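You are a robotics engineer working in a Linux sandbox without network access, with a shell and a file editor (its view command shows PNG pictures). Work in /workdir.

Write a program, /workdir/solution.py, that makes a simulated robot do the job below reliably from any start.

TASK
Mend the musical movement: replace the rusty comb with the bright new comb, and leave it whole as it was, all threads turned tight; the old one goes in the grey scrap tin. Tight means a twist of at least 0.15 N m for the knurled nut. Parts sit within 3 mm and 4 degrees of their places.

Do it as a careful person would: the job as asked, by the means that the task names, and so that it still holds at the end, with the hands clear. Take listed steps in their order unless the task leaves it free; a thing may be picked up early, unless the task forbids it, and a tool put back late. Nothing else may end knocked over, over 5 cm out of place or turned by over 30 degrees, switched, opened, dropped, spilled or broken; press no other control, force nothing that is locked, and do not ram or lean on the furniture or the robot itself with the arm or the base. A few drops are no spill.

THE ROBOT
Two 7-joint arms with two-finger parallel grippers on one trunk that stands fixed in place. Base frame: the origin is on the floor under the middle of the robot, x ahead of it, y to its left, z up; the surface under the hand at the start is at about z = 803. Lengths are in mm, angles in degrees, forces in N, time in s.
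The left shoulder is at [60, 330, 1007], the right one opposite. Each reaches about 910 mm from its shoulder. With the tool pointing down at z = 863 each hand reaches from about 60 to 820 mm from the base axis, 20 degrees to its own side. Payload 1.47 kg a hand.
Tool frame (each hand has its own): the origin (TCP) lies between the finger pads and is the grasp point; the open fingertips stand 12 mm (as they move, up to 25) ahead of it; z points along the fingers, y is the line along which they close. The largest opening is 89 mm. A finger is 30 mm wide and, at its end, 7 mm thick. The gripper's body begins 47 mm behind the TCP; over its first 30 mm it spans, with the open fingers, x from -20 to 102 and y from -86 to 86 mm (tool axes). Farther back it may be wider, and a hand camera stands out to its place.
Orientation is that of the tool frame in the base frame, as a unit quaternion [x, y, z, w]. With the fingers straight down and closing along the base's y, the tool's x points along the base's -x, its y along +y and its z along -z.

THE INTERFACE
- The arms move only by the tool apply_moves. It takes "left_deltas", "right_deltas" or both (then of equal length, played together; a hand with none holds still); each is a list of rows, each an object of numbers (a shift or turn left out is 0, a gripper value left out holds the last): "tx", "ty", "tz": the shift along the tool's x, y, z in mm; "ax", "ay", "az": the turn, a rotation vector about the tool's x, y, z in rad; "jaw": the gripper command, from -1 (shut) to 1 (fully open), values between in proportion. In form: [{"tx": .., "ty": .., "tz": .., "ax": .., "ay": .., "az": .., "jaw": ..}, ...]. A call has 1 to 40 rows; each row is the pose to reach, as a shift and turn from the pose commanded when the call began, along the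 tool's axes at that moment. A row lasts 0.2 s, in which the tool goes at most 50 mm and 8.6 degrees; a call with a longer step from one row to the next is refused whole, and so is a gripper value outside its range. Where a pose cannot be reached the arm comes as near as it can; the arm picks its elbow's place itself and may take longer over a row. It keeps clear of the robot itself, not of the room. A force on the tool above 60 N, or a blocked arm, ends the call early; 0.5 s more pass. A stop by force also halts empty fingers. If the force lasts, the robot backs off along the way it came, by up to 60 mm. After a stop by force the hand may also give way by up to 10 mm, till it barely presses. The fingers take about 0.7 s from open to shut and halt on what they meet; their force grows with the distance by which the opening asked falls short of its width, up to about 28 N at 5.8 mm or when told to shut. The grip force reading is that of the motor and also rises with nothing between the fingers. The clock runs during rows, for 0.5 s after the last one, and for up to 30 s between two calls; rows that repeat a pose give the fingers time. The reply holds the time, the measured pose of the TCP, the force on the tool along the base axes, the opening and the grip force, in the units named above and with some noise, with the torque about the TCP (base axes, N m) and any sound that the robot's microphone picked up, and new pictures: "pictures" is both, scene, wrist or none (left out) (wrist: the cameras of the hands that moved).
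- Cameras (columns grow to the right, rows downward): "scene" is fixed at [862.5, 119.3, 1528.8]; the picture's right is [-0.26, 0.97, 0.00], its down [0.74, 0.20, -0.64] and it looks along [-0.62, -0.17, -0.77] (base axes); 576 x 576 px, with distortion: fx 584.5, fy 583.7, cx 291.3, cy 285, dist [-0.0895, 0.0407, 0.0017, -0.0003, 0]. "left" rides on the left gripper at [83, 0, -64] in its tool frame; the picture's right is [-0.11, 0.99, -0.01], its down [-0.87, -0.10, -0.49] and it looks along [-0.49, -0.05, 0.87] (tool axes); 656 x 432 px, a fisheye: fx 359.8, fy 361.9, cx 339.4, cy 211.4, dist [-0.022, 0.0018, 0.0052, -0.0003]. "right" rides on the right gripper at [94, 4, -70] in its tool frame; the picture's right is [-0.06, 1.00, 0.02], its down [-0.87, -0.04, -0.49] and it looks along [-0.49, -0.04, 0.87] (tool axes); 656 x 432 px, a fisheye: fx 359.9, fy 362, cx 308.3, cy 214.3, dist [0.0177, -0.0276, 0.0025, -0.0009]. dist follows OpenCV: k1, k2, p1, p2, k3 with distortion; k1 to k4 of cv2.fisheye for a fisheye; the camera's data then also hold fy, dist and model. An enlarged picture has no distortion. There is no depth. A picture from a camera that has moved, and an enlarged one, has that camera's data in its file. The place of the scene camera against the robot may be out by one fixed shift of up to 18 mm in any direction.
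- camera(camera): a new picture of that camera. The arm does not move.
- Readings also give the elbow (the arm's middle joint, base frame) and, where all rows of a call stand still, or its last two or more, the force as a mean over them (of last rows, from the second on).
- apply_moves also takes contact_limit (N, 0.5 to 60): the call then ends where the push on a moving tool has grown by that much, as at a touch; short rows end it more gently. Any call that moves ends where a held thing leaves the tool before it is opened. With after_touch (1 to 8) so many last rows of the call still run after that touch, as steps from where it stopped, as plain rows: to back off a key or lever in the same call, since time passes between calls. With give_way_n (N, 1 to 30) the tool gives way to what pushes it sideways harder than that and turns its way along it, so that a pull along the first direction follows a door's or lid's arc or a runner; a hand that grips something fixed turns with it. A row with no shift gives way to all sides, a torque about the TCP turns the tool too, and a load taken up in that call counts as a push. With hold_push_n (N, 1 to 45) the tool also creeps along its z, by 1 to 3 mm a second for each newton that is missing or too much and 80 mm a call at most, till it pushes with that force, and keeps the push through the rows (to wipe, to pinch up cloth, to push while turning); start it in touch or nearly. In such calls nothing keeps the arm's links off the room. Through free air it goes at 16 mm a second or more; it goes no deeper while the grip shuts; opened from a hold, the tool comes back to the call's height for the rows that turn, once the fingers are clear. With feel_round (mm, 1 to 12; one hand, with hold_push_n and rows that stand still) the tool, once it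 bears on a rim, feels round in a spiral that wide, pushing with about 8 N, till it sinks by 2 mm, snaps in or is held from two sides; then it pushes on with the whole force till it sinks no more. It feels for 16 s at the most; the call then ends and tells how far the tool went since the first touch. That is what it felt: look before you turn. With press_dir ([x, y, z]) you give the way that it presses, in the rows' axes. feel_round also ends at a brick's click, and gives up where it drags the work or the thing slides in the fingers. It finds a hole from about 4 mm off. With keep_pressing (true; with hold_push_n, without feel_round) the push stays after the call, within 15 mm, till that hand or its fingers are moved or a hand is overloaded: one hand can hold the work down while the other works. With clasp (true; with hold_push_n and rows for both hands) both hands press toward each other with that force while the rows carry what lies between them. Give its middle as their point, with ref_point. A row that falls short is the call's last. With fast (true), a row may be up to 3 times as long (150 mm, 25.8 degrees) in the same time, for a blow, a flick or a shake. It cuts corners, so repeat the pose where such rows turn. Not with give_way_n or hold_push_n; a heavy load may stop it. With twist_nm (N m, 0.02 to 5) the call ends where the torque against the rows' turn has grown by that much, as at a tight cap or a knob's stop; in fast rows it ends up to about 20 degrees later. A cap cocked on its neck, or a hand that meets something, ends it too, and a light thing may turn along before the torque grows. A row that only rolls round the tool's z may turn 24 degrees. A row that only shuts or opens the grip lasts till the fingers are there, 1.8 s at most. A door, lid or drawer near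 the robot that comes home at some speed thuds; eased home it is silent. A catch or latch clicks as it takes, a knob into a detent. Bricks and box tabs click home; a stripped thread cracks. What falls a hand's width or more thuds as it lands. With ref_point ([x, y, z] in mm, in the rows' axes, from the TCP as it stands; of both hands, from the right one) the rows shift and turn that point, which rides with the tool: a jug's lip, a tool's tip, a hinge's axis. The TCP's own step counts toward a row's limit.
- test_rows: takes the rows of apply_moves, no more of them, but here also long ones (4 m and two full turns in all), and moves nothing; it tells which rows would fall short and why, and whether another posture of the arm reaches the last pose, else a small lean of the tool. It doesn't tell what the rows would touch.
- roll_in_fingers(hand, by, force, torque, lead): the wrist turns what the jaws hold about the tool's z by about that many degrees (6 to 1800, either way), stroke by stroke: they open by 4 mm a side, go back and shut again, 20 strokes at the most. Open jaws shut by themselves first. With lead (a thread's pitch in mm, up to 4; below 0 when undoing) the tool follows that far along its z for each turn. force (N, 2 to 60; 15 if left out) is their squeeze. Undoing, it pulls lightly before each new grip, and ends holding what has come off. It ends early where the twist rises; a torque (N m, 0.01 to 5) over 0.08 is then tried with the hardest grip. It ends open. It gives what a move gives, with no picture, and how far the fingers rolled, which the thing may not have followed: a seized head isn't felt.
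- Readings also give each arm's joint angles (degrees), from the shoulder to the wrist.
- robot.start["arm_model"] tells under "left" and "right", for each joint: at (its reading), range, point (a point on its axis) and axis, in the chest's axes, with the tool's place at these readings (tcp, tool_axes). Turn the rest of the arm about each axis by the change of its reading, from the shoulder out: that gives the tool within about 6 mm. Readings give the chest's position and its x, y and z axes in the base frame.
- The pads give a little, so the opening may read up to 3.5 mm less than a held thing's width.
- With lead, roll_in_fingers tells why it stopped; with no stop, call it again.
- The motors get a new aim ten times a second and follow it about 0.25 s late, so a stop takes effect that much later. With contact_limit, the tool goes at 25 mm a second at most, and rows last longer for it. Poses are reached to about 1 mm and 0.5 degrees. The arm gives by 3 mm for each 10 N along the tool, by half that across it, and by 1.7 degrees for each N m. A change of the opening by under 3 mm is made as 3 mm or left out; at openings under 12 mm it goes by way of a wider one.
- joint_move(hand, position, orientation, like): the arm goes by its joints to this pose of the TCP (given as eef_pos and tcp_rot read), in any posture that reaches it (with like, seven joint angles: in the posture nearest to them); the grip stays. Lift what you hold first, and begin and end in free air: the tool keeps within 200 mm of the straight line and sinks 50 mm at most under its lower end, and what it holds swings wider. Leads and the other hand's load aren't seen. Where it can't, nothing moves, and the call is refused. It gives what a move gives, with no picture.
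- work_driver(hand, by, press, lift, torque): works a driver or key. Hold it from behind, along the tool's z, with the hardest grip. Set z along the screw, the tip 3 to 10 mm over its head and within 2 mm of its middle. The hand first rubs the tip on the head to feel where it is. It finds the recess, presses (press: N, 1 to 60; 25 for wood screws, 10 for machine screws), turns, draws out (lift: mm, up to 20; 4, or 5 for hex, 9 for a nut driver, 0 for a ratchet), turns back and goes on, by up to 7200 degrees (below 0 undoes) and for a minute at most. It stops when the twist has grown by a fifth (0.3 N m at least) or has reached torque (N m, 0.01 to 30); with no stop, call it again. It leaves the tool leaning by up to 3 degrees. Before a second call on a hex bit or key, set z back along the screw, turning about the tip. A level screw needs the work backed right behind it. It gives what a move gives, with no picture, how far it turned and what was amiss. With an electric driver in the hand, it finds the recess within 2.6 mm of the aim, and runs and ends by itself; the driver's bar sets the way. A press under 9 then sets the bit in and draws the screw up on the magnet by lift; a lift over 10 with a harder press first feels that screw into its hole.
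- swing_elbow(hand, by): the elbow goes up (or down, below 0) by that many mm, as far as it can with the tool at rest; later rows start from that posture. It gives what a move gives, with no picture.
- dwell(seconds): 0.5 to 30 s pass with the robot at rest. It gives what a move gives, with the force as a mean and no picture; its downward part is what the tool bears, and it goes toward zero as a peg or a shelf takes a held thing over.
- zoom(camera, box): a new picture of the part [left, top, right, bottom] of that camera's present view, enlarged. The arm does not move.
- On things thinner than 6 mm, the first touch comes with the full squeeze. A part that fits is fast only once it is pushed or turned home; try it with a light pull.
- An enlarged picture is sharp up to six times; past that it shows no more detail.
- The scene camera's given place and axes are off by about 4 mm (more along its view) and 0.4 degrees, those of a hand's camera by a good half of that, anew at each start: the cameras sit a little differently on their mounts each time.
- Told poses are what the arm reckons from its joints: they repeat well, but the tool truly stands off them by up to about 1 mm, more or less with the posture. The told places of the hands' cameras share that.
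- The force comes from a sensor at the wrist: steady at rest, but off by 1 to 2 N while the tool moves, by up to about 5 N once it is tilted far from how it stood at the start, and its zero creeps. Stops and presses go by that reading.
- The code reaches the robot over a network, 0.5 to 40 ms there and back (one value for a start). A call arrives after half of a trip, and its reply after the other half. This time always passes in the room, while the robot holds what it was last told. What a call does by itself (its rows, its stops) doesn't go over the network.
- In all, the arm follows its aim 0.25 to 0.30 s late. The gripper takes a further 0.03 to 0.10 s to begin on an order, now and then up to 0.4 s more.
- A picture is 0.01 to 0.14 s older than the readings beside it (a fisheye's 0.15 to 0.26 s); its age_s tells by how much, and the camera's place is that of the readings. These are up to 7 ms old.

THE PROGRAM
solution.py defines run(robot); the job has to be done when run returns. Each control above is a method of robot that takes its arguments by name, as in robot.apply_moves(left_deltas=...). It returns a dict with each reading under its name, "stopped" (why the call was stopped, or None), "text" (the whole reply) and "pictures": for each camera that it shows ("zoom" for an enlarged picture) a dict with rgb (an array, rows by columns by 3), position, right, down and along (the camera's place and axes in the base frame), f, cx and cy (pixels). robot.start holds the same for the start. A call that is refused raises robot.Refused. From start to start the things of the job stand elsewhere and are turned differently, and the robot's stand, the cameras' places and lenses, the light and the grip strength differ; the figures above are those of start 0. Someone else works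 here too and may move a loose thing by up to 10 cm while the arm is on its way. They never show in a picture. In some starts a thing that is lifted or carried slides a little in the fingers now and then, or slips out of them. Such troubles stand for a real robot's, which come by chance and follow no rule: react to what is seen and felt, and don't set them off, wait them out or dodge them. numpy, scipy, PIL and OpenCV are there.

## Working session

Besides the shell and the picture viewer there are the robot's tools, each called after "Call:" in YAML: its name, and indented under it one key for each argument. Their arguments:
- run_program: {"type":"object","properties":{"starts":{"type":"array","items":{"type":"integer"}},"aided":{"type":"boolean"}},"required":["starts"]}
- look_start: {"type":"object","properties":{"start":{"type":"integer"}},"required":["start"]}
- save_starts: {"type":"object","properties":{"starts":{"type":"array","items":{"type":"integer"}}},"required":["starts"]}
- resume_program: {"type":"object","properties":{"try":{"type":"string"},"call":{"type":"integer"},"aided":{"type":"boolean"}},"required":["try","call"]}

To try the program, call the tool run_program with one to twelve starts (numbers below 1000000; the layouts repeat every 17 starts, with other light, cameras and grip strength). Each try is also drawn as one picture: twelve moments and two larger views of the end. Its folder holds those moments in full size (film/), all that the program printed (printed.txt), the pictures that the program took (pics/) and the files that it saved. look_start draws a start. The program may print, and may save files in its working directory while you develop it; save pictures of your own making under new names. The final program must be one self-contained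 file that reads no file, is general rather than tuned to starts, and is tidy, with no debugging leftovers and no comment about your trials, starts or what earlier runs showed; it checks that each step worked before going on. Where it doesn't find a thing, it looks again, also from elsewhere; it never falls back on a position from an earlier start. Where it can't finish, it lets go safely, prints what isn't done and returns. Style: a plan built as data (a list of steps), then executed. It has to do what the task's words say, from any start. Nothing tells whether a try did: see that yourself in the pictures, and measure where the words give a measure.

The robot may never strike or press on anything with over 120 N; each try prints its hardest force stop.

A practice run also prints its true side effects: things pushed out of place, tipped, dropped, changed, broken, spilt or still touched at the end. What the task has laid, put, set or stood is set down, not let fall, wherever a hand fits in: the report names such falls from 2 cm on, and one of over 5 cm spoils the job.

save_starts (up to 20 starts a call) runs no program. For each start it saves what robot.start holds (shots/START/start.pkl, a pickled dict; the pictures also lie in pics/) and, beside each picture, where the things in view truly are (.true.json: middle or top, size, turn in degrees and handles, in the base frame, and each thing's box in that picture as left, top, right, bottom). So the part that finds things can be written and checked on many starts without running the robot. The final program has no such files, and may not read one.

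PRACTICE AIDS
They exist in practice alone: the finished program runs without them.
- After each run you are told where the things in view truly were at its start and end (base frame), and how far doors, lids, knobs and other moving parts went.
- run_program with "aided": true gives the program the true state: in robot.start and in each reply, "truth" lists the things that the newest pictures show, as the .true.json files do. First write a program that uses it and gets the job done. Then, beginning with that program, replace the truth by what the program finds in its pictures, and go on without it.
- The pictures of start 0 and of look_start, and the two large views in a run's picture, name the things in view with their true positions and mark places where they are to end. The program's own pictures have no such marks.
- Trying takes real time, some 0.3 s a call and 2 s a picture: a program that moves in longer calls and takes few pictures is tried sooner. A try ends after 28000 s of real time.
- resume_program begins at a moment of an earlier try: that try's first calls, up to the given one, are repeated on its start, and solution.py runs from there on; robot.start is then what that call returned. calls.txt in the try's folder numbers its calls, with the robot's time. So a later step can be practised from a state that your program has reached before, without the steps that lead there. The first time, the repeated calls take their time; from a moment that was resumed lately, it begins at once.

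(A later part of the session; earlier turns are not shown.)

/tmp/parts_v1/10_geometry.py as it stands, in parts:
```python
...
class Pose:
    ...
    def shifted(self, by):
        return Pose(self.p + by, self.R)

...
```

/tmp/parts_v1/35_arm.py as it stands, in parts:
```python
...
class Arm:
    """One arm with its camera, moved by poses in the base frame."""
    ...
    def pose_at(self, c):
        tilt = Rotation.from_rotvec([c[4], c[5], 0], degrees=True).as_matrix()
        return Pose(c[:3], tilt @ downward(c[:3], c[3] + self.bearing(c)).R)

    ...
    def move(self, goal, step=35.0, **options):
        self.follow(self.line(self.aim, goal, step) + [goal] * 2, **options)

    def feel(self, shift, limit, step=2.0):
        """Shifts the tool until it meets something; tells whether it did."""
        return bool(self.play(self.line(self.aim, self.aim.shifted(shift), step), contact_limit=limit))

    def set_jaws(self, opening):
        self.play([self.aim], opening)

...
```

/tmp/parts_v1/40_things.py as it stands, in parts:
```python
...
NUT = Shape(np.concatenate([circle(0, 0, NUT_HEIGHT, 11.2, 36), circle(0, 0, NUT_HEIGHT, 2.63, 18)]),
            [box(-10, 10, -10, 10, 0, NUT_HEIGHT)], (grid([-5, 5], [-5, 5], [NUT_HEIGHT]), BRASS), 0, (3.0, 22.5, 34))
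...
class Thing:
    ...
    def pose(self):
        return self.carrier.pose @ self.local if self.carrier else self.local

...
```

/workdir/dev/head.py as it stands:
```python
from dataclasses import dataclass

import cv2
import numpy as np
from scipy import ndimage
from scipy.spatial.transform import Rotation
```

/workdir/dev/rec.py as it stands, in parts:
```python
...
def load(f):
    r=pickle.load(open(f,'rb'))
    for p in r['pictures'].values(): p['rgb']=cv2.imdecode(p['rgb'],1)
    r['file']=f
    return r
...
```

```bash
cd /workdir; cp solution.py /tmp/sol_dev_v1.py; python3 - <<'E'
import pickle,glob
for f in sorted(glob.glob('runs/012_start0/rec/*.pkl')):
    r=pickle.load(open(f,'rb'))
    T=r['truth']
    if not T: continue
    m=[t for t in T if t['name']=='musical movement']
    n=[(t['centre'],t['yaw']) for t in T if t['name']=='knurled nut']
    if m: print(f[-7:-4], r['tag'][:22], m[0]['centre'],m[0]['yaw'], [(c,(y-m[0]['yaw'])%360) for c,y in n])
E
cat > solution.py <<'E'
import numpy as np
def run(robot):
    def truth():
        T=robot.camera(camera='scene')['truth']
        m=[t for t in T if t['name']=='musical movement'][0]
        return m['centre'],m['yaw'],[(t['yaw']-m['yaw'])%360 for t in T if t['name']=='knurled nut']
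    def show(tag,r):
        Ms=[r['left_moment'][2]]+[robot.dwell(seconds=0.5)['left_moment'][2] for _ in range(5)]
        print(tag, r['left_eef_pos'], r['left_contact_force'], r.get('left_mean force'), 'M', Ms, round(np.mean(Ms),3), 'J7', r['left_joint angles'][6], r['stopped'], truth())
    r=robot.apply_moves(left_deltas=[{'tz':-1.0},{'tz':-1.0}]); show('open',r)
    print(robot.dwell(seconds=1)['text'])
    r=robot.apply_moves(left_deltas=[{'jaw':-1}]); show('shut',r)
    r=robot.apply_moves(left_deltas=[{}]*8, hold_push_n=12, keep_pressing=True); show('press',r); print(r['text'])
    for k in range(10):
        r=robot.apply_moves(left_deltas=[{'az':np.radians(5)}]*3, hold_push_n=12, keep_pressing=True); show(k,r)
    r=robot.apply_moves(left_deltas=[{'jaw':-0.25}]); show('open',r)
E
```

```text
000  [543.0, 31.0, 837.0] -136.0 [([546.0, 66.0, 867.0], 0.0), ([508.0, 29.0, 867.0], 0.0)]
005 find the things on the [543.0, 31.0, 837.0] -136.0 [([546.0, 66.0, 867.0], 0.0), ([508.0, 29.0, 867.0], 0.0)]
007 find the things on the [543.0, 31.0, 837.0] -136.0 [([546.0, 66.0, 867.0], 0.0), ([508.0, 29.0, 867.0], 0.0)]
011 find the things on the [543.0, 31.0, 837.0] -136.0 [([546.0, 66.0, 867.0], 0.0), ([508.0, 29.0, 867.0], 0.0)]
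016 find the things on the [543.0, 31.0, 837.0] -136.0 [([546.0, 66.0, 867.0], 0.0), ([508.0, 29.0, 867.0], 0.0)]
018 find the things on the [543.0, 31.0, 837.0] -136.0 [([546.0, 66.0, 867.0], 0.0), ([508.0, 29.0, 867.0], 0.0)]
029 measure the movement [543.0, 31.0, 837.0] -136.0 [([546.0, 66.0, 867.0], 0.0), ([508.0, 29.0, 867.0], 0.0)]
032 take off the cover [543.0, 31.0, 837.0] -136.0 [([546.0, 66.0, 867.0], 0.0), ([508.0, 29.0, 867.0], 0.0)]
044 take off the cover [543.0, 31.0, 837.0] -136.0 [([546.0, 66.0, 867.0], 0.0), ([508.0, 29.0, 867.0], 0.0)]
052 take off the cover [543.0, 31.0, 837.0] -136.0 [([546.0, 66.0, 867.0], 0.0), ([508.0, 29.0, 867.0], 0.0)]
055 undo the first nut [543.0, 31.0, 837.0] -136.0 [([546.0, 66.0, 867.0], 0.0), ([508.0, 29.0, 867.0], 0.0)]
119 set the first nut asid [542.0, 30.0, 837.0] -136.0 [([545.0, 66.0, 867.0], 0.0), ([530.0, 150.0, 824.0], 310.0)]
127 set the first nut asid [542.0, 30.0, 837.0] -136.0 [([545.0, 66.0, 867.0], 0.0), ([527.0, 150.0, 809.0], 310.0)]
130 undo the second nut [542.0, 30.0, 837.0] -136.0 [([545.0, 66.0, 867.0], 0.0), ([527.0, 150.0, 809.0], 310.0)]
196 set the second nut asi [541.0, 30.0, 837.0] -136.0 [([385.0, 31.0, 830.0], 227.0), ([527.0, 150.0, 809.0], 310.0)]
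204 set the second nut asi [541.0, 30.0, 837.0] -136.0 [([385.0, 30.0, 809.0], 227.0), ([527.0, 150.0, 809.0], 310.0)]
209 take off the clamp bar [541.0, 30.0, 837.0] -136.0 [([385.0, 30.0, 809.0], 227.0), ([527.0, 150.0, 809.0], 310.0)]
221 take off the clamp bar [541.0, 30.0, 837.0] -136.0 [([385.0, 30.0, 809.0], 227.0), ([527.0, 150.0, 809.0], 310.0)]
227 take off the clamp bar [541.0, 30.0, 837.0] -136.0 [([385.0, 30.0, 809.0], 227.0), ([527.0, 150.0, 809.0], 310.0)]
230 put the rusty comb in  [541.0, 30.0, 837.0] -136.0 [([385.0, 30.0, 809.0], 227.0), ([527.0, 150.0, 809.0], 310.0)]
240 put the rusty comb in  [541.0, 30.0, 837.0] -136.0 [([385.0, 30.0, 809.0], 227.0), ([527.0, 150.0, 809.0], 310.0)]
248 put the rusty comb in  [541.0, 30.0, 837.0] -136.0 [([385.0, 30.0, 809.0], 227.0), ([527.0, 150.0, 809.0], 310.0)]
251 fit the new comb [541.0, 30.0, 837.0] -136.0 [([385.0, 30.0, 809.0], 227.0), ([527.0, 150.0, 809.0], 310.0)]
263 fit the new comb [541.0, 30.0, 837.0] -136.0 [([385.0, 30.0, 809.0], 227.0), ([527.0, 150.0, 809.0], 310.0)]
271 fit the new comb [541.0, 30.0, 837.0] -136.0 [([385.0, 30.0, 809.0], 227.0), ([527.0, 150.0, 809.0], 310.0)]
274 put the clamp bar back [541.0, 30.0, 837.0] -136.0 [([385.0, 30.0, 809.0], 227.0), ([527.0, 150.0, 809.0], 310.0)]
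282 put the clamp bar back [541.0, 30.0, 837.0] -136.0 [([385.0, 30.0, 809.0], 227.0), ([527.0, 150.0, 809.0], 310.0)]
290 put the clamp bar back [541.0, 30.0, 837.0] -136.0 [([385.0, 30.0, 809.0], 227.0), ([527.0, 150.0, 809.0], 310.0)]
293 put the second nut on  [541.0, 30.0, 837.0] -136.0 [([385.0, 30.0, 809.0], 227.0), ([527.0, 150.0, 809.0], 310.0)]
305 put the second nut on  [541.0, 30.0, 837.0] -136.0 [([543.0, 65.0, 888.0], 228.0), ([527.0, 150.0, 809.0], 310.0)]
313 put the second nut on  [541.0, 29.0, 837.0] -136.0 [([543.0, 65.0, 871.0], 228.0), ([527.0, 150.0, 809.0], 310.0)]
318 tighten the second nut [541.0, 29.0, 837.0] -136.0 [([543.0, 65.0, 871.0], 228.0), ([527.0, 150.0, 809.0], 310.0)]
385 tighten the second nut [542.0, 30.0, 837.0] -136.0 [([544.0, 66.0, 867.0], 246.0), ([527.0, 150.0, 809.0], 310.0)]
388 put the first nut on i [542.0, 30.0, 837.0] -136.0 [([544.0, 66.0, 867.0], 246.0), ([527.0, 150.0, 809.0], 310.0)]
400 put the first nut on i [542.0, 30.0, 837.0] -136.0 [([544.0, 66.0, 867.0], 246.0), ([505.0, 31.0, 889.0], 302.0)]
408 put the first nut on i [542.0, 30.0, 837.0] -136.0 [([544.0, 66.0, 867.0], 246.0), ([506.0, 30.0, 889.0], 302.0)]
416 put the first nut on i [541.0, 31.0, 837.0] -136.0 [([544.0, 66.0, 867.0], 245.0), ([505.0, 30.0, 871.0], 301.0)]
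419 tighten the first nut [541.0, 31.0, 837.0] -136.0 [([544.0, 66.0, 867.0], 245.0), ([505.0, 30.0, 871.0], 301.0)]
526 tighten the first nut [538.0, 14.0, 837.0] -165.0 [([557.0, 44.0, 867.0], 246.0), ([506.0, 30.0, 867.0], 301.0)]
528 tighten the first nut [538.0, 14.0, 837.0] -165.0 [([557.0, 44.0, 867.0], 246.0), ([506.0, 30.0, 867.0], 301.0)]
531 put the cover back [538.0, 14.0, 837.0] -165.0 [([557.0, 44.0, 867.0], 246.0), ([506.0, 30.0, 867.0], 301.0)]
539 put the cover back [538.0, 14.0, 837.0] -165.0 [([557.0, 44.0, 867.0], 246.0), ([506.0, 30.0, 867.0], 301.0)]
547 put the cover back [538.0, 14.0, 837.0] -165.0 [([557.0, 44.0, 867.0], 246.0), ([506.0, 30.0, 867.0], 301.0)]
```

Call:
resume_program:
  try: "012_start0"
  call: 477
  aided: true

```text
start 0: the program ran to its end; ended at 932 s after 99 calls; force stops 0; side effects: the hand isn't clear of new comb; picture: runs/013_start0/film.png
truly, at the start (base frame, mm): bright new comb middle [331.0, -24.0, 808.0], turned -134.0 degrees; brass clamp bar middle [527.0, 48.0, 857.0], turned -136.0 degrees; clear dust cover middle [543.0, 31.0, 865.0], turned -136.0 degrees; knurled nut middle [546.0, 66.0, 867.0], turned -136.0 degrees; knurled nut middle [508.0, 29.0, 867.0], turned -136.0 degrees; rusty comb middle [534.0, 41.0, 847.0], turned -136.0 degrees; scrap tin top [407.0, -115.0, 807.0], turned -156.0 degrees; lighter trigger middle [528.0, -201.0, 833.0], slid to -0.0 (shut 0.0, open 3.0); grey scrap tin middle [407.0, -115.0, 814.0], turned -156.0 degrees; long gas lighter middle [507.0, -224.0, 815.0], turned -132.0 degrees; candle snuffer middle [593.0, -287.0, 821.0], turned -123.0 degrees; pillar candle middle [617.0, -389.0, 840.0], turned -149.0 degrees; musical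 movement middle [543.0, 31.0, 837.0], turned -136.0 degrees; plant jug middle [719.0, -94.0, 863.0], turned -83.0 degrees; pillar candle middle [763.0, -328.0, 850.0], turned -136.0 degrees
truly, at the end (base frame, mm): bright new comb middle [534.0, 40.0, 847.0], turned -138.0 degrees; brass clamp bar middle [527.0, 48.0, 857.0], turned -138.0 degrees; clear dust cover middle [671.0, 194.0, 843.0], turned -137.0 degrees; knurled nut middle [547.0, 65.0, 867.0], turned 107.0 degrees; knurled nut middle [507.0, 30.0, 867.0], turned 164.0 degrees; rusty comb middle [410.0, -118.0, 812.0], turned -156.0 degrees; scrap tin top [408.0, -115.0, 807.0], turned -156.0 degrees; musical movement middle [543.0, 30.0, 837.0], turned -138.0 degrees; grey scrap tin middle [408.0, -115.0, 814.0], turned -156.0 degrees; long gas lighter middle [507.0, -224.0, 815.0], turned -132.0 degrees; lighter trigger middle [528.0, -201.0, 833.0], slid to -0.0 (shut 0.0, open 3.0); plant jug middle [719.0, -94.0, 863.0], turned -83.0 degrees; music box crank middle [783.0, -21.0, 827.0], turned to -0.0 degrees (shut 0.0, open 360.0); candle snuffer middle [593.0, -287.0, 821.0], turned -123.0 degrees; music box lid middle [900.0, -49.0, 881.0], turned to -0.0 degrees (shut 0.0, open 100.0); walnut music box middle [899.0, -52.0, 839.0], turned 165.0 degrees
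truly, parts that move: lighter trigger slides from 0 (shut) to 3 (open) mm: -0 at the start, -0 to -0 on the way, -0 at the end; music box crank turns from 0 (shut) to 360 (open) degrees: -0 at the start, -0 to -0 on the way, -0 at the end; music box lid turns from 0 (shut) to 100 (open) degrees: -0 at the start, -0 to -0 on the way, -0 at the end; typewriter stop key slides from 0 (shut) to 12 (open) mm: -0 at the start, -0 to -0 on the way, -0 at the end; typewriter P key slides from 0 (shut) to 12 (open) mm: -0 at the start, -0 to -0 on the way, -0 at the end
 -0.02]
left_opening: 22.3
left_grip_force: 27.9
left_joint angles: [29.3, 17.3, 5.1, 108.6, -1.7, 54.0, 133.0]
left_elbow: [177.1, 259.1, 1270.9]
right_eef_pos: [302.4, -421.7, 1153.2]
right_tcp_rot: [0.769, 0.64, 0.0, -0.002]
right_contact_force: [-0.5, 0.4, 1.0]
right_mean force: [-0.57, 0.31, 1.0]
right_moment: [-0.05, -0.07, 0.0]
right_opening: 34.5
right_grip_force: 0.2
right_joint angles: [8.6, -41.1, -16.2, 118.9, -10.6, 101.1, -85.3]
right_elbow: [-91.2, -367.9, 1261.1]
left joints allow a turn about the tool's z of: [340.0, -40.0]
chest position: [-0.3, -0.1, 1007.1]
chest axes: [[1.0, 0.0, 0.0003], [0.0, 1.0, 0.0], [-0.0003, 0.0, 1.0]]
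0 [505.3, 29.8, 887.4] [-2.5, 1.2, 10.1] [-3.62, 1.88, 11.79] M [-0.02, 0.04, -0.07, -0.07, 0.0, -0.03] -0.025 J7 128.2 None ([542.0, 31.0, 837.0], -137.0, [246.0, 332.0])
1 [505.2, 29.8, 887.4] [-3.1, 1.4, 10.7] [-3.5, 1.68, 11.58] M [0.07, 0.0, -0.05, -0.09, 0.1, -0.02] 0.002 J7 123.6 None ([542.0, 31.0, 837.0], -137.0, [246.0, 327.0])
2 [505.3, 29.6, 887.3] [-3.1, 2.3, 12.3] [-3.29, 2.2, 12.31] M [0.21, 0.01, 0.15, 0.14, 0.14, 0.15] 0.133 J7 119.0 None ([542.0, 31.0, 837.0], -137.0, [246.0, 323.0])
3 [505.3, 29.6, 887.2] [-1.8, 1.0, 10.4] [-2.98, 1.65, 11.66] M [0.14, 0.19, 0.16, 0.0, 0.15, 0.12] 0.127 J7 114.1 None ([542.0, 31.0, 837.0], -137.0, [246.0, 319.0])
4 [505.7, 29.0, 887.1] [-3.3, 1.1, 12.7] [-3.53, 1.08, 12.21] M [0.2, 0.17, 0.17, 0.03, 0.15, 0.06] 0.13 J7 109.3 None ([542.0, 31.0, 837.0], -137.0, [246.0, 316.0])
5 [505.8, 29.0, 886.9] [-2.9, 1.7, 12.2] [-3.12, 1.79, 11.76] M [0.2, 0.19, 0.18, 0.09, 0.1, 0.15] 0.152 J7 104.6 None ([542.0, 30.0, 837.0], -137.0, [245.0, 312.0])
6 [506.0, 28.7, 886.8] [-1.2, -0.3, 10.4] [-1.86, 0.25, 11.15] M [0.2, 0.13, 0.09, 0.09, 0.02, 0.09] 0.103 J7 99.6 None ([542.0, 30.0, 837.0], -137.0, [245.0, 308.0])
7 [506.1, 28.8, 886.6] [-1.5, -0.6, 11.2] [-2.43, -0.21, 11.81] M [0.32, 0.11, 0.11, 0.19, 0.18, 0.05] 0.16 J7 95.3 None ([543.0, 30.0, 837.0], -138.0, [246.0, 305.0])
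8 [506.5, 28.7, 886.3] [-0.7, -0.6, 10.2] [-1.73, -0.07, 11.31] M [0.28, 0.16, 0.12, 0.16, 0.18, 0.09] 0.165 J7 90.3 None ([543.0, 30.0, 837.0], -138.0, [245.0, 303.0])
9 [506.4, 29.1, 885.9] [-3.1, 0.5, 11.9] [-1.91, -0.01, 11.16] M [0.23, 0.1, 0.12, 0.21, 0.09, 0.14] 0.148 J7 85.2 None ([543.0, 30.0, 837.0], -138.0, [245.0, 302.0])
open [504.5, 30.5, 877.4] [0.4, -0.1, 0.3] [-0.03, -0.21, 2.26] M [0.01, 0.01, 0.01, 0.01, 0.0, 0.01] 0.008 J7 84.9 None ([543.0, 30.0, 837.0], -138.0, [245.0, 302.0])
```

```bash
cd /workdir
cat > solution.py <<'E'
import numpy as np
def run(robot):
    def truth():
        T=robot.camera(camera='scene')['truth']
        m=[t for t in T if t['name']=='musical movement'][0]
        return m['centre'][:2],m['yaw'],[(t['yaw']-m['yaw'])%360 for t in T if t['name']=='knurled nut'][1]
    def mv(rows,**k): return robot.apply_moves(left_deltas=rows,**k)
    def st(r): return f"z {r['left_eef_pos'][2]} F {r['left_contact_force'][2]} M {r['left_moment'][2]} J7 {r['left_joint angles'][6]} {(r['stopped'] or '')[:30]}"
    def regrip(P):
        r=mv([{'tz':-0.3*P}]*2); print('   unload', st(r))
        r=mv([{'jaw':-0.28}]); print('   open', st(r))
        r=mv([{'tz':r['left_eef_pos'][2]-887.5}]*2)
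        return mv([{'jaw':-1}])
    r=regrip(0)
    for P,mode in ((12,'c'),(12,'s'),(8,'s'),(16,'s'),(8,'c'),(12,'t')):
        print('==',P,mode, truth())
        r=mv([{}]*6,hold_push_n=P); print(' press', st(r))
        if mode=='s':
            Ms=[]
            for k in range(14):
                r=mv([{'az':np.radians(5)}],hold_push_n=P); Ms.append(r['left_moment'][2])
                if k in (6,8,10): Ms.append(truth()[1:])
            print(' ',Ms, st(r))
        elif mode=='c':
            r=mv([{'az':np.radians(3.5*k)} for k in range(1,21)],hold_push_n=P); print(' ',st(r))
        else:
            r=mv([{'az':np.radians(2*k)} for k in range(1,36)],hold_push_n=P,twist_nm=0.25); print(' ',st(r))
        print('  ->',truth())
        regrip(0)
        r=mv([{}]*6,hold_push_n=12)
        r=mv([{'az':-np.radians(4*k)} for k in range(1,14)],hold_push_n=12); print('  back',st(r))
        regrip(0)
E
```

```text
(no output)
```

Call:
resume_program:
  try: "012_start0"
  call: 477
  aided: true

```text
start 0: the program ran to its end; ended at 986 s after 136 calls; force stops 0; side effects: the hand isn't clear of new comb; picture: runs/014_start0/film.png
truly, at the start (base frame, mm): bright new comb middle [331.0, -24.0, 808.0], turned -134.0 degrees; brass clamp bar middle [527.0, 48.0, 857.0], turned -136.0 degrees; clear dust cover middle [543.0, 31.0, 865.0], turned -136.0 degrees; knurled nut middle [546.0, 66.0, 867.0], turned -136.0 degrees; knurled nut middle [508.0, 29.0, 867.0], turned -136.0 degrees; rusty comb middle [534.0, 41.0, 847.0], turned -136.0 degrees; scrap tin top [407.0, -115.0, 807.0], turned -156.0 degrees; lighter trigger middle [528.0, -201.0, 833.0], slid to -0.0 (shut 0.0, open 3.0); grey scrap tin middle [407.0, -115.0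, 814.0], turned -156.0 degrees; long gas lighter middle [507.0, -224.0, 815.0], turned -132.0 degrees; candle snuffer middle [593.0, -287.0, 821.0], turned -123.0 degrees; pillar candle middle [617.0, -389.0, 840.0], turned -149.0 degrees; musical movement middle [543.0, 31.0, 837.0], turned -136.0 degrees; plant jug middle [719.0, -94.0, 863.0], turned -83.0 degrees; pillar candle middle [763.0, -328.0, 850.0], turned -136.0 degrees
truly, at the end (base frame, mm): bright new comb middle [571.0, 10.0, 847.0], turned 174.0 degrees; brass clamp bar middle [572.0, 20.0, 857.0], turned 175.0 degrees; clear dust cover middle [671.0, 194.0, 843.0], turned -137.0 degrees; knurled nut middle [598.0, 17.0, 867.0], turned 60.0 degrees; knurled nut middle [546.0, 23.0, 867.0], turned 132.0 degrees; rusty comb middle [403.0, -121.0, 812.0], turned -154.0 degrees; scrap tin top [401.0, -118.0, 807.0], turned -154.0 degrees; musical movement middle [569.0, -3.0, 837.0], turned 174.0 degrees; grey scrap tin middle [401.0, -118.0, 814.0], turned -154.0 degrees; long gas lighter middle [507.0, -224.0, 815.0], turned -132.0 degrees; lighter trigger middle [528.0, -201.0, 833.0], slid to -0.0 (shut 0.0, open 3.0); plant jug middle [719.0, -94.0, 863.0], turned -83.0 degrees; music box crank middle [783.0, -21.0, 827.0], turned to -0.0 degrees (shut 0.0, open 360.0); candle snuffer middle [593.0, -287.0, 821.0], turned -123.0 degrees; walnut music box middle [899.0, -52.0, 839.0], turned 165.0 degrees; pillar candle middle [617.0, -389.0, 840.0], turned -149.0 degrees
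truly, parts that move: lighter trigger slides from 0 (shut) to 3 (open) mm: -0 at the start, -0 to -0 on the way, -0 at the end; music box crank turns from 0 (shut) to 360 (open) degrees: -0 at the start, -0 to -0 on the way, -0 at the end
 133.1 
== 12 c ([540.0, 32.0], -137.0, 335.0)
 press z 887.4 F 11.5 M 0.1 J7 133.0 
  z 884.6 F 10.7 M 0.27 J7 66.0 
  -> ([543.0, 29.0], -139.0, 303.0)
   unload z 884.6 F 11.3 M 0.24 J7 65.8 
   open z 884.6 F 0.5 M 0.02 J7 65.8 
  back z 880.5 F 11.6 M -0.38 J7 114.9 
   unload z 880.5 F 11.2 M -0.31 J7 115.0 
   open z 880.5 F 0.5 M 0.01 J7 114.7 
== 12 s ([539.0, 45.0], -117.0, 330.0)
 press z 881.1 F 12.6 M -0.19 J7 115.3 
  [0.21, 0.17, 0.31, 0.31, 0.29, 0.37, 0.41, (-122.0, 306.0), 0.39, 0.49, (-131.0, 305.0), 0.48, 0.44, (-141.0, 305.0), 0.48, 0.25, 0.36] z 880.4 F 12.1 M 0.36 J7 49.0 
  -> ([543.0, 17.0], -156.0, 304.0)
   unload z 880.4 F 12.3 M 0.41 J7 49.0 
   open z 880.3 F 0.4 M 0.01 J7 49.2 
  back z 879.2 F 11.1 M -0.33 J7 97.2 
   unload z 879.1 F 11.4 M -0.37 J7 97.3 
   open z 879.1 F 0.4 M 0.01 J7 97.1 
== 8 s ([543.0, 36.0], -136.0, 329.0)
 press z 879.8 F 8.4 M -0.15 J7 97.7 
  [0.23, 0.18, 0.24, 0.33, 0.29, 0.32, 0.39, (-141.0, 307.0), 0.18, 0.26, (-148.0, 305.0), 0.24, 0.3, (-157.0, 304.0), 0.35, 0.27, 0.36] z 879.4 F 8.6 M 0.36 J7 31.3 
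  -> ([541.0, 9.0], -171.0, 302.0)
   unload z 879.4 F 8.0 M 0.34 J7 31.2 
   open z 879.4 F 0.4 M 0.01 J7 31.3 
  back z 880.9 F 12.4 M -0.34 J7 79.8 
   unload z 880.9 F 12.1 M -0.21 J7 79.9 
   open z 880.9 F 0.3 M 0.01 J7 79.9 
== 16 s ([545.0, 26.0], -155.0, 330.0)
 press z 880.3 F 14.7 M 0.01 J7 80.6 
  [0.21, 0.22, 0.17, 0.31, 0.3, 0.31, 0.36, (-159.0, 308.0), 0.25, 0.32, (-164.0, 306.0), 0.37, 0.37, (-169.0, 302.0), 0.42, 0.49, 0.43] z 878.6 F 17.0 M 0.43 J7 14.0 
  -> ([541.0, -1.0], 177.0, 302.0)
   unload z 878.6 F 16.7 M 0.49 J7 14.0 
   open z 878.6 F 0.4 M 0.0 J7 14.1 
  back z 877.1 F 10.8 M -0.15 J7 62.6 
   unload z 877.1 F 10.9 M -0.13 J7 63.0 
   open z 877.0 F 0.6 M 0.01 J7 62.9 
== 8 c ([554.0, 32.0], -146.0, 309.0)
 press z 880.3 F 7.7 M 0.09 J7 63.4 
  z 879.6 F 7.5 M 0.22 J7 -4.0 
  -> ([534.0, -12.0], 155.0, 308.0)
   unload z 879.6 F 7.6 M 0.13 J7 -4.3 
   open z 879.6 F 0.4 M 0.01 J7 -4.3 
  back z 882.2 F 11.3 M -0.26 J7 45.3 
   unload z 882.2 F 11.2 M -0.22 J7 45.4 
   open z 882.1 F 0.4 M 0.01 J7 45.3 
== 12 t ([552.0, 7.0], 174.0, 320.0)
 press z 879.1 F 11.8 M -0.04 J7 45.9 
  z 878.7 F 0.5 M -0.15 J7 36.1 stopped in row 6 (left hand): 
  -> ([554.0, 5.0], 174.0, 319.0)
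   unload z 878.7 F 0.4 M -0.17 J7 36.1 
   open z 878.7 F 0.4 M 0.01 J7 36.6 
  back z 876.2 F 10.7 M -0.04 J7 86.7 
   unload z 876.2 F 10.7 M -0.04 J7 86.7 
   open z 876.2 F 0.8 M 0.02 J7 86.8
```

```bash
cd /workdir; cat runs/014_start0/printed.txt | head -40
```

```text
   unload z 886.4 F 0.5 M 0.01 J7 133.1 
   open z 886.4 F 0.4 M 0.01 J7 133.1 
== 12 c ([540.0, 32.0], -137.0, 335.0)
 press z 887.4 F 11.5 M 0.1 J7 133.0 
  z 884.6 F 10.7 M 0.27 J7 66.0 
  -> ([543.0, 29.0], -139.0, 303.0)
   unload z 884.6 F 11.3 M 0.24 J7 65.8 
   open z 884.6 F 0.5 M 0.02 J7 65.8 
  back z 880.5 F 11.6 M -0.38 J7 114.9 
   unload z 880.5 F 11.2 M -0.31 J7 115.0 
   open z 880.5 F 0.5 M 0.01 J7 114.7 
== 12 s ([539.0, 45.0], -117.0, 330.0)
 press z 881.1 F 12.6 M -0.19 J7 115.3 
  [0.21, 0.17, 0.31, 0.31, 0.29, 0.37, 0.41, (-122.0, 306.0), 0.39, 0.49, (-131.0, 305.0), 0.48, 0.44, (-141.0, 305.0), 0.48, 0.25, 0.36] z 880.4 F 12.1 M 0.36 J7 49.0 
  -> ([543.0, 17.0], -156.0, 304.0)
   unload z 880.4 F 12.3 M 0.41 J7 49.0 
   open z 880.3 F 0.4 M 0.01 J7 49.2 
  back z 879.2 F 11.1 M -0.33 J7 97.2 
   unload z 879.1 F 11.4 M -0.37 J7 97.3 
   open z 879.1 F 0.4 M 0.01 J7 97.1 
== 8 s ([543.0, 36.0], -136.0, 329.0)
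 press z 879.8 F 8.4 M -0.15 J7 97.7 
  [0.23, 0.18, 0.24, 0.33, 0.29, 0.32, 0.39, (-141.0, 307.0), 0.18, 0.26, (-148.0, 305.0), 0.24, 0.3, (-157.0, 304.0), 0.35, 0.27, 0.36] z 879.4 F 8.6 M 0.36 J7 31.3 
  -> ([541.0, 9.0], -171.0, 302.0)
   unload z 879.4 F 8.0 M 0.34 J7 31.2 
   open z 879.4 F 0.4 M 0.01 J7 31.3 
  back z 880.9 F 12.4 M -0.34 J7 79.8 
   unload z 880.9 F 12.1 M -0.21 J7 79.9 
   open z 880.9 F 0.3 M 0.01 J7 79.9 
== 16 s ([545.0, 26.0], -155.0, 330.0)
 press z 880.3 F 14.7 M 0.01 J7 80.6 
  [0.21, 0.22, 0.17, 0.31, 0.3, 0.31, 0.36, (-159.0, 308.0), 0.25, 0.32, (-164.0, 306.0), 0.37, 0.37, (-169.0, 302.0), 0.42, 0.49, 0.43] z 878.6 F 17.0 M 0.43 J7 14.0 
  -> ([541.0, -1.0], 177.0, 302.0)
   unload z 878.6 F 16.7 M 0.49 J7 14.0 
   open z 878.6 F 0.4 M 0.0 J7 14.1 
  back z 877.1 F 10.8 M -0.15 J7 62.6 
   unload z 877.1 F 10.9 M -0.13 J7 63.0 
   open z 877.0 F 0.6 M 0.01 J7 62.9 
== 8 c ([554.0, 32.0], -146.0, 309.0)
 press z 880.3 F 7.7 M 0.09 J7 63.4 
```

```bash
cd /workdir; sed -n '/undo the first/,+14p' runs/012_start0/moves.txt | sed 's/J \[.*, \(.*\)\]/J7 \1/' | cut -c1-170
cat > solution.py <<'E'
import numpy as np
def run(robot):
    def truth():
        T=robot.camera(camera='scene')['truth']
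        m=[t for t in T if t['name']=='musical movement'][0]
        return m['yaw'],[(t['yaw']-m['yaw']+180)%360-180 for t in T if t['name']=='knurled nut'][1]
    def mv(rows,**k): return robot.apply_moves(left_deltas=rows,**k)
    def st(r): return f"z {r['left_eef_pos'][2]} F {r['left_contact_force'][2]} J7 {r['left_joint angles'][6]} {(r['stopped'] or '')[:30]}"
    print(st(robot.start), robot.start['left_opening'], truth())
    r=mv([{'tz':2.5}]*2); print(st(r))
    for sign,n in ((-1,5),(1,9)):
        for k in range(n):
            Ms=[]
            for j in range(5):
                r=mv([{'az':sign*np.radians(2)}]); Ms.append(r['left_moment'][2])
            print(sign, Ms, round(np.mean(Ms),3), st(r), truth())
    mv([{'tz':-2.5}]*2); print(st(mv([{'jaw':-0.28}])))
E
```

```text
# undo the first nut
53 left t 128.4 real 139 rows 1 {} p [671.5, 192.7, 914.1] F [0.0, 0.2, -0.3] M [-0.05, 0.0, 0.0] open 33.6 J7 -7.8  
54 left t 134.4 real 143 rows 27 {} p [507.9, 29.4, 909.7] F [0.1, -0.1, 0.1] M [0.02, 0.02, 0.01] open 33.6 J7 -127.4  
56 left t 136.7 real 147 rows 3 {} p [504.8, 28.8, 909.4] F [0.2, -0.2, 0.1] M [0.02, 0.02, 0.01] open 33.6 J7 -127.3  
57 left t 137.6 real 147 rows 2 {} p [505.5, 28.9, 909.7] F [0.0, 0.1, 0.4] M [-0.02, -0.01, 0.01] open 33.6 J7 -127.3  
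58 left t 138.6 real 148 rows 2 {} p [505.4, 28.8, 909.7] F [0.1, -0.1, 0.3] M [0.0, 0.0, 0.01] open 33.6 J7 -127.3  
59 left t 139.6 real 149 rows 2 {} p [505.9, 27.6, 909.6] F [0.1, 0.4, 0.1] M [-0.07, 0.01, 0.01] open 33.6 J7 -127.2  
60 left t 142.4 real 150 rows 11 {'contact_limit': 4} p [506.3, 28.3, 888.2] F [-0.1, 0.2, 0.3] M [-0.04, -0.01, 0.01] open 33.6 J7 -126.7  
61 left t 143.3 real 151 rows 2 {} p [505.4, 27.9, 888.4] F [-0.1, 0.5, 0.0] M [-0.07, -0.02, 0.01] open 33.6 J7 -126.6  
62 left t 144.3 real 152 rows 2 {} p [505.9, 28.7, 888.4] F [0.2, 0.1, 0.4] M [-0.01, 0.02, 0.01] open 33.6 J7 -126.7  
63 left t 145.3 real 153 rows 2 {} p [505.9, 28.6, 888.3] F [0.0, 0.1, 0.3] M [-0.02, 0.0, 0.01] open 33.6 J7 -126.7  
64 left t 146.5 real 154 rows 1 {} p [506.3, 28.6, 887.6] F [0.8, -0.6, 0.6] M [0.0, -0.05, 0.04] open 22.8 J7 -127.1  
65 left t 147.7 real 156 rows 3 {} p [506.3, 28.6, 887.6] F [-1.2, 0.6, 5.4] M [0.24, 0.11, -0.03] open 22.8 J7 -127.1  
66 left t 150.2 real 161 rows 10 {} p [506.7, 27.9, 887.6] F [2.2, -0.6, 4.1] M [0.01, 0.18, -0.02] open 22.8 J7 -68.8  
67 left t 151.4 real 163 rows 3 {} p [506.2, 28.3, 887.6] F [2.7, -1.3, -0.2] M [-0.03, 0.07, 0.0] open 22.8 J7 -68.7  
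```

Call:
resume_program:
  try: "012_start0"
  call: 64
  aided: true

```text
start 0: the program ran to its end; ended at 204 s after 88 calls; force stops 0; side effects: the hand isn't clear of movement clamp; picture: runs/015_start0/film.png
truly, at the start (base frame, mm): bright new comb middle [331.0, -24.0, 808.0], turned -134.0 degrees; brass clamp bar middle [527.0, 48.0, 857.0], turned -136.0 degrees; clear dust cover middle [543.0, 31.0, 865.0], turned -136.0 degrees; knurled nut middle [546.0, 66.0, 867.0], turned -136.0 degrees; knurled nut middle [508.0, 29.0, 867.0], turned -136.0 degrees; rusty comb middle [534.0, 41.0, 847.0], turned -136.0 degrees; scrap tin top [407.0, -115.0, 807.0], turned -156.0 degrees; lighter trigger middle [528.0, -201.0, 833.0], slid to -0.0 (shut 0.0, open 3.0); grey scrap tin middle [407.0, -115.0, 814.0], turned -156.0 degrees; long gas lighter middle [507.0, -224.0, 815.0], turned -132.0 degrees; candle snuffer middle [593.0, -287.0, 821.0], turned -123.0 degrees; pillar candle middle [617.0, -389.0, 840.0], turned -149.0 degrees; musical movement middle [543.0, 31.0, 837.0], turned -136.0 degrees; plant jug middle [719.0, -94.0, 863.0], turned -83.0 degrees; pillar candle middle [763.0, -328.0, 850.0], turned -136.0 degrees
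truly, at the end (base frame, mm): bright new comb middle [331.0, -24.0, 808.0], turned -134.0 degrees; brass clamp bar middle [527.0, 47.0, 857.0], turned -137.0 degrees; clear dust cover middle [671.0, 194.0, 843.0], turned -137.0 degrees; knurled nut middle [547.0, 65.0, 867.0], turned -137.0 degrees; knurled nut middle [508.0, 29.0, 867.0], turned -161.0 degrees; rusty comb middle [534.0, 40.0, 847.0], turned -137.0 degrees; scrap tin top [407.0, -115.0, 807.0], turned -156.0 degrees; musical movement middle [543.0, 30.0, 837.0], turned -137.0 degrees; grey scrap tin middle [407.0, -115.0, 814.0], turned -156.0 degrees; long gas lighter middle [507.0, -224.0, 815.0], turned -132.0 degrees; lighter trigger middle [528.0, -201.0, 833.0], slid to -0.0 (shut 0.0, open 3.0); plant jug middle [719.0, -94.0, 863.0], turned -83.0 degrees; music box crank middle [783.0, -21.0, 827.0], turned to -0.0 degrees (shut 0.0, open 360.0); candle snuffer middle [593.0, -287.0, 821.0], turned -123.0 degrees; music box lid middle [900.0, -49.0, 881.0], turned to -0.0 degrees (shut 0.0, open 100.0); walnut music box middle [899.0, -52.0, 839.0], turned 165.0 degrees
truly, parts that move: lighter trigger slides from 0 (shut) to 3 (open) mm: -0 at the start, -0 to -0 on the way, -0 at the end; music box crank turns from 0 (shut) to 360 (open) degrees: -0 at the start, -0 to -0 on the way, -0 at the end; music box lid turns from 0 (shut) to 100 (open) degrees: -0 at the start, -0 to -0 on the way, -0 at the end; typewriter stop key slides from 0 (shut) to 12 (open) mm: -0 at the start, -0 to -0 on the way, -0 at the end; typewriter P key slides from 0 (shut) to 12 (open) mm: -0 at the start, -0 to -0 on the way, -0 at the end
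z 887.5 F 0.6 J7 -127.1  22.8 (-136.0, 0.0)
z 887.5 F 5.5 J7 -127.1 
-1 [-0.03, 0.04, -0.04, -0.04, -0.04] -0.022 z 887.5 F 4.1 J7 -117.3  (-136.0, 10.0)
-1 [-0.02, 0.04, -0.02, 0.02, -0.01] 0.002 z 887.5 F 4.3 J7 -107.4  (-136.0, 20.0)
-1 [-0.01, -0.01, 0.0, -0.01, -0.01] -0.008 z 887.5 F 3.5 J7 -97.5  (-136.0, 30.0)
-1 [-0.01, -0.01, -0.01, 0.0, -0.01] -0.008 z 887.4 F 3.7 J7 -87.9  (-136.0, 40.0)
-1 [-0.01, -0.01, -0.01, -0.01, -0.01] -0.01 z 887.5 F 3.1 J7 -78.4  (-136.0, 50.0)
1 [0.01, 0.02, 0.02, 0.03, 0.03] 0.022 z 887.4 F 3.6 J7 -88.0  (-136.0, 40.0)
1 [0.03, 0.03, 0.02, 0.02, 0.02] 0.024 z 887.4 F 3.9 J7 -97.4  (-136.0, 30.0)
1 [0.03, 0.03, 0.02, 0.03, 0.03] 0.028 z 887.4 F 4.3 J7 -107.0  (-136.0, 20.0)
1 [0.03, 0.03, -0.02, 0.03, 0.01] 0.016 z 887.4 F 4.2 J7 -116.5  (-136.0, 10.0)
1 [0.07, 0.07, 0.01, 0.1, 0.08] 0.066 z 887.4 F 4.3 J7 -126.3  (-136.0, 0.0)
1 [0.01, 0.16, 0.08, 0.1, 0.16] 0.102 z 887.6 F 4.3 J7 -136.6  (-136.0, -9.0)
1 [0.15, 0.24, 0.24, 0.12, 0.23] 0.196 z 887.6 F 4.5 J7 -145.9  (-136.0, -19.0)
1 [0.33, 0.31, 0.26, 0.23, 0.26] 0.278 z 887.4 F 3.7 J7 -155.4  (-137.0, -21.0)
1 [0.18, 0.15, 0.27, 0.32, 0.32] 0.248 z 887.3 F 4.1 J7 -164.7  (-137.0, -23.0)
z 887.2 F 0.2 J7 -165.0
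```

```bash
cd /workdir/dev
cat ed.py; cat /tmp/a.py; cat data.py; cat lib.py
```

```text
def sub(part, old, new, count=1):
    import glob
    f=glob.glob(f'/workdir/dev/parts/{part}*.py')[0]; s=open(f).read()
    assert old in s, (part, old[:60])
    open(f,'w').write(s.replace(old,new) if count==0 else s.replace(old,new,count))
def between(part, a, b, new):
    import glob
    f=glob.glob(f'/workdir/dev/parts/{part}*.py')[0]; s=open(f).read()
    i=s.index(a); j=s.index(b,i+1) if b else len(s)
    open(f,'w').write(s[:i]+new+s[j:])
import sys,time; sys.path.insert(0,'/workdir/dev')
from data import *
class Rb: start=pickle.load(open('/workdir/shots/0/start.pkl','rb'))
for d in ALL[4:]:
    T,V,D=dataset(d); m=Mender(Rb); b=m.bench; vs=V['survey']; t0=time.time()
    c=b.parts['new comb'];b.discover(vs,b.tin,803);b.discover(vs,c,803); z1=b.triangulate(vs,b.tin);z=b.triangulate(vs,c); z0=T['musical movement']['foot_top_z'][0]
    w=(b.tin,b.movement,b.parts['new comb']); ok=[b.discover(vs,t,z) for t in w[1:2]]; b.table=Table(vs,z,w); b.table.z=z0
    for t in w: t.rest_at(t.pose.at_height(z0))
    t1=time.time(); r=b.measure_movement(V['movement'][0]); t2=time.time()
    print(d[-3:],round(z-z0,1),r,round(b.movement.scale[0]-scale(T),4),(b.movement.pose.p-frame(T['musical movement']).p)[:2].round(1),b.recognise(V['tin'][0],b.tin),end=' ')
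    for n in ('cover','first nut','second nut','clamp bar','rusty comb','new comb'):
        p=b.parts[n]; c=choose(b,p,m.arms,grips(p,False),{'rusty comb':b.spots_in_tin,'new comb':b.seats}.get(n,m.parking)(p))
        if c: print(c[0].side[0],round(c[1].tilt),b.movement.pose.inverse()(c[2].p)[:2].round(),end=' '); p.rest_at(c[2])
        else: print(n,'NONE',end=' ')
    print(round(t1-t0),round(t2-t1),round(time.time()-t2))
from lib import *
import fing,os
PF=np.array([52.6,52.6,11.6,10.7,10.7,-13.6,-13.6])
def dataset(d):
    R=recs('/workdir/runs/'+d); T=truths(R); D={}
    for side in('left','right'):
        vs=[(View(r['pictures'][side]),tool(r['last'],side)) for r in R if side in r['pictures'] and r['last'][side+'_opening']>88]
        D[side]=fing.calib(vs,PF)[0]+[-.4,0,-.4]
    V={}
    for r in R:
        for c,p in r['pictures'].items():
            if c=='scene': continue
            side=min(D,key=lambda s:np.linalg.norm(p['position']-r['last'][s+'_eef_pos'])); t=tool(r['last'],side)
            v=View(p,t.R@D[side]); v.tool=t; v.side=side; v.opening=r['last'][side+'_opening']; v.rec=r
            if 'hand_boxes' in globals(): v.hand=[(t,b) for b in hand_boxes(v.opening)]
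            V.setdefault(r['tag'],[]).append(v)
    return T,V,D
def frame(t): return level(np.r_[t['centre'][:2],t['foot_top_z'][0]],t['yaw'])
def ortho(v,f,hx,hy,z,c,g=10):
    xs=np.arange(-hx,hx,c);ys=np.arange(hy,-hy,-c)
    X=f(grid(xs,ys,[z])).reshape(len(xs),len(ys),3).transpose(1,0,2)
    im=cv2.remap(v.rgb,v.project(X)[0].astype('f4'),None,cv2.INTER_CUBIC)
    for k in range(0,len(xs),round(g/c)): im[::6,k]=(0,255,0)
    for k in range(0,len(ys),round(g/c)): im[k,::6]=(0,255,0)
    return im
def scale(T): return (sum(T['musical movement']['size'])+sum(T['clear dust cover']['size']))/(186+118+68+160+94+82)
ALL=[f'010_start{i}' for i in range(4)]+[f'011_start{i}' for i in (106,107,109,110,112,114,115,116,117,118)]
np.set_printoptions(suppress=True,linewidth=200)
def oldview(run,n,V0):
    import json
    f=glob.glob(f'/workdir/runs/{run}_start0/pics/{n}_*.png')[0]; j=json.load(open(f[:-4]+'.json')); j['rgb']=cv2.imread(f)[...,::-1].copy()
    ref=V0['comb'][0]; mount=ref.tool.inverse()@View(ref.picture).pose; t=View(j).pose@mount.inverse()
    v=View(j,t.R@ref.tool.R.T@(ref.pose.p-ref.picture['position'])); v.tool=t; return v
import glob as _g
from rec import *
for _f in ['/workdir/dev/head.py']+sorted(_g.glob('/workdir/dev/parts/*.py')): exec(compile(open(_f).read(),_f,'exec'))
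def truths(R):
    T={}
    for r in R:
        for t in r['truth'] or []: T.setdefault(t['name'],t)
    return T
def tool(s,side): return Pose(s[side+'_eef_pos'],Rotation.from_quat(s[side+'_tcp_rot']).as_matrix())
def draw(v,edges,solids=(),col=(0,255,0),im=None,k=1):
    if im is None: im=cv2.resize(v.rgb,None,fx=k,fy=k,interpolation=cv2.INTER_CUBIC)
    m=edges.mean(1); ok=v.sees(m,solids)
    for p in v.project(m[ok])[0]: cv2.circle(im,tuple((((p+.5)*k-.5)*16).round().astype(int).tolist()),14,col,-1,cv2.LINE_AA,4)
    return im
```

```bash
cd /workdir; cat dev/head.py dev/parts/[1-4]*.py > solution.py; cat >> solution.py <<'E'
def run(robot):
    np.set_printoptions(precision=1,suppress=True,linewidth=200)
    arm=Arm(robot,'left'); arm.set_jaws(22); rng=np.random.default_rng(1); res={}
    for x,y,roll in ((505,30,0),(680,150,60),(380,20,-90),(560,330,130),(640,-20,-30),(450,200,0)):
        for gain,dz in ((1,2),(0.5,2),(0.5,4),(0,3)):
            goal=arm.pose_at([x,y,1010,roll,0,0])
            arm.move(goal.shifted([*rng.normal(0,8,2),0])); arm.move(goal)
            E=[]
            for k in range(6):
                e=(goal([0,0,20])-arm.pose([0,0,20]))[:2]; E.append(e)
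                if k<5: arm.feel(np.r_[gain*e,-dz],3)
            print(x,y,gain,dz,*E); res.setdefault((gain,dz),[]).append(np.linalg.norm(E,axis=1))
    for k,v in res.items(): print(k,np.round(np.mean(v,0),2).tolist(),np.max(v,0))
E
```

```text
(no output)
```

Call:
run_program:
  starts: [0]
  aided: true

```text
start 0: the program ran to its end; ended at 208 s after 169 calls; force stops 0; side effects: none; picture: runs/016_start0/film.png
truly, at the start (base frame, mm): bright new comb middle [331.0, -24.0, 808.0], turned -134.0 degrees; brass clamp bar middle [527.0, 48.0, 857.0], turned -136.0 degrees; clear dust cover middle [543.0, 31.0, 865.0], turned -136.0 degrees; knurled nut middle [546.0, 66.0, 867.0], turned -136.0 degrees; knurled nut middle [508.0, 29.0, 867.0], turned -136.0 degrees; rusty comb middle [534.0, 41.0, 847.0], turned -136.0 degrees; scrap tin top [407.0, -115.0, 807.0], turned -156.0 degrees; lighter trigger middle [528.0, -201.0, 833.0], slid to -0.0 (shut 0.0, open 3.0); grey scrap tin middle [407.0, -115.0, 814.0], turned -156.0 degrees; long gas lighter middle [507.0, -224.0, 815.0], turned -132.0 degrees; candle snuffer middle [593.0, -287.0, 821.0], turned -123.0 degrees; pillar candle middle [617.0, -389.0, 840.0], turned -149.0 degrees; musical movement middle [543.0, 31.0, 837.0], turned -136.0 degrees; plant jug middle [719.0, -94.0, 863.0], turned -83.0 degrees; pillar candle middle [763.0, -328.0, 850.0], turned -136.0 degrees
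truly, at the end (base frame, mm): bright new comb middle [331.0, -24.0, 808.0], turned -134.0 degrees; brass clamp bar middle [527.0, 48.0, 857.0], turned -136.0 degrees; clear dust cover middle [543.0, 31.0, 865.0], turned -136.0 degrees; knurled nut middle [546.0, 66.0, 867.0], turned -136.0 degrees; knurled nut middle [508.0, 29.0, 867.0], turned -136.0 degrees; rusty comb middle [534.0, 41.0, 847.0], turned -136.0 degrees; scrap tin top [407.0, -115.0, 807.0], turned -156.0 degrees; musical movement middle [543.0, 31.0, 837.0], turned -136.0 degrees; lighter trigger middle [528.0, -201.0, 833.0], slid to -0.0 (shut 0.0, open 3.0); grey scrap tin middle [407.0, -115.0, 814.0], turned -156.0 degrees; long gas lighter middle [507.0, -224.0, 815.0], turned -132.0 degrees; candle snuffer middle [593.0, -287.0, 821.0], turned -123.0 degrees; pillar candle middle [617.0, -389.0, 840.0], turned -149.0 degrees; plant jug middle [719.0, -94.0, 863.0], turned -83.0 degrees; pillar candle middle [763.0, -328.0, 850.0], turned -136.0 degrees; music box crank middle [783.0, -21.0, 827.0], turned to -0.0 degrees (shut 0.0, open 360.0)
truly, parts that move: lighter trigger slides from 0 (shut) to 3 (open) mm: -0 at the start, -0 to -0 on the way, -0 at the end; music box crank turns from 0 (shut) to 360 (open) degrees: -0 at the start, -0 to -0 on the way, -0 at the end; music box lid turns from 0 (shut) to 100 (open) degrees: -0 at the start, -0 to -0 on the way, -0 at the end
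505 30 1 2 [-0.2  0.1] [-0.3  0.3] [-0.2  0.1] [ 1.1 -0.7] [-0.6  0.5] [-0.4 -0.6]
505 30 0.5 2 [0.3 0.7] [-0.2 -0.6] [-0.3 -0.3] [-0.3 -0.3] [-0.4 -0.1] [0.8 0.3]
505 30 0.5 4 [-0.7  0.4] [0.1 0.2] [0.1 0.4] [0.  0.1] [0.1 0.2] [ 0.3 -0.8]
505 30 0 3 [-0.4  0.3] [-0.3  0.3] [-0.3  0.2] [-0.6  0.2] [-0.2  0.2] [-0.1 -0. ]
680 150 1 2 [-0.4  0.5] [-0.5  0.5] [ 0.9 -0.5] [-0.3 -0.3] [0.4 0.4] [-0.4 -0. ]
680 150 0.5 2 [-0.5  0.3] [0.3 0.7] [ 0.5 -0.2] [-0. -0.] [-0.1  0.5] [-0.4  0.4]
680 150 0.5 4 [0.4 0.5] [-1.   0.1] [0.3 0.2] [ 0.3 -0. ] [-0.  -0.1] [-0.   0.1]
680 150 0 3 [0.2 0.2] [-0.   0.1] [ 0.2 -0. ] [-0.1  0.1] [-0.   0.1] [-0.1 -0.2]
380 20 1 2 [-0.3  0.3] [-0.1 -0.2] [-0.2 -0.3] [1.  0.1] [-0.9 -0.6] [0.2 0.9]
380 20 0.5 2 [-0.4  0.5] [-0.3 -0.8] [-0.5  0.3] [0.7 0.6] [ 0.  -0.8] [-0.3  0.4]
380 20 0.5 4 [-0.1  0.3] [0.2 0.3] [-0.1 -0.4] [ 0.1 -0.5] [-0.2  0.6] [ 0.  -0.3]
380 20 0 3 [-0.3  0.2] [-0.4  0. ] [-0.5  0.2] [-0.6  0.2] [-0.4  0.2] [-0.4  0.2]
560 330 1 2 [-0.6 -0.3] [0.5 0.2] [-0.3  0.1] [-0.4  0.1] [0.9 0.5] [-0.7  0.1]
560 330 0.5 2 [-0.3  0.1] [-0.5  0.2] [0.4 0.2] [0.2 0.3] [-0.5  0.2] [-0.1 -0.1]
560 330 0.5 4 [-0.5  0.7] [-0.1 -0.5] [-0.4  0.8] [ 0.1 -0.3] [-0.2 -0.4] [ 0.5 -0. ]
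560 330 0 3 [-0.6  0.4] [-0.5  0.6] [-0.5  0.5] [-0.4  0.7] [-0.3  0.6] [-0.4  0.5]
640 -20 1 2 [2.2 0.4] [2.3 0.4] [-0.1  0.1] [ 0.1 -0.2] [ 0.3 -0.3] [-0.9 -0.1]
640 -20 0.5 2 [4.2 0.8] [2.1 0.2] [ 1.  -0.3] [ 1.  -0.5] [-0.1  0.7] [-0.1  0.4]
640 -20 0.5 4 [4.3 0.7] [1.8 0.1] [ 1.  -0.2] [1.2 0.1] [0.3 0.2] [0.1 0.3]
640 -20 0 3 [4.2 0.4] [4.2 0.4] [ 4.1 -0. ] [4.2 0.1] [4.4 1. ] [4.1 0.7]
450 200 1 2 [ 4.1 -0.3] [-0.7  0.6] [-0.6 -0.7] [0.8 0.1] [-0.2  0.5] [ 0.2 -0.8]
450 200 0.5 2 [3.9 0.1] [ 1.4 -0.4] [ 1.4 -0.1] [ 0.2 -0.3] [ 0.2 -0.1] [ 0.4 -0.3]
450 200 0.5 4 [ 3.3 -0.3] [ 2.3 -0.4] [0.8 0.7] [ 0.6 -0.6] [ 0.2 -0.5] [0.1 0.7]
450 200 0 3 [ 3.1 -0.7] [ 3.  -0.6] [ 4.  -0.5] [ 4.2 -0.7] [ 4.2 -0.7] [ 3.7 -0.6]
(1, 2) [1.38, 0.85, 0.48, 0.7, 0.74, 0.75] [4.1 2.3 1.  1.3 1.1 1. ]
(0.5, 2) [1.74, 1.03, 0.74, 0.54, 0.51, 0.49] [4.3 2.1 1.4 1.1 0.8 0.9]
(0.5, 4) [1.7, 1.05, 0.67, 0.54, 0.39, 0.46] [4.3 2.3 1.1 1.2 0.6 0.9]
(0, 3) [1.53, 1.49, 1.64, 1.76, 1.69, 1.54] [4.2 4.2 4.1 4.2 4.5 4.1]
```

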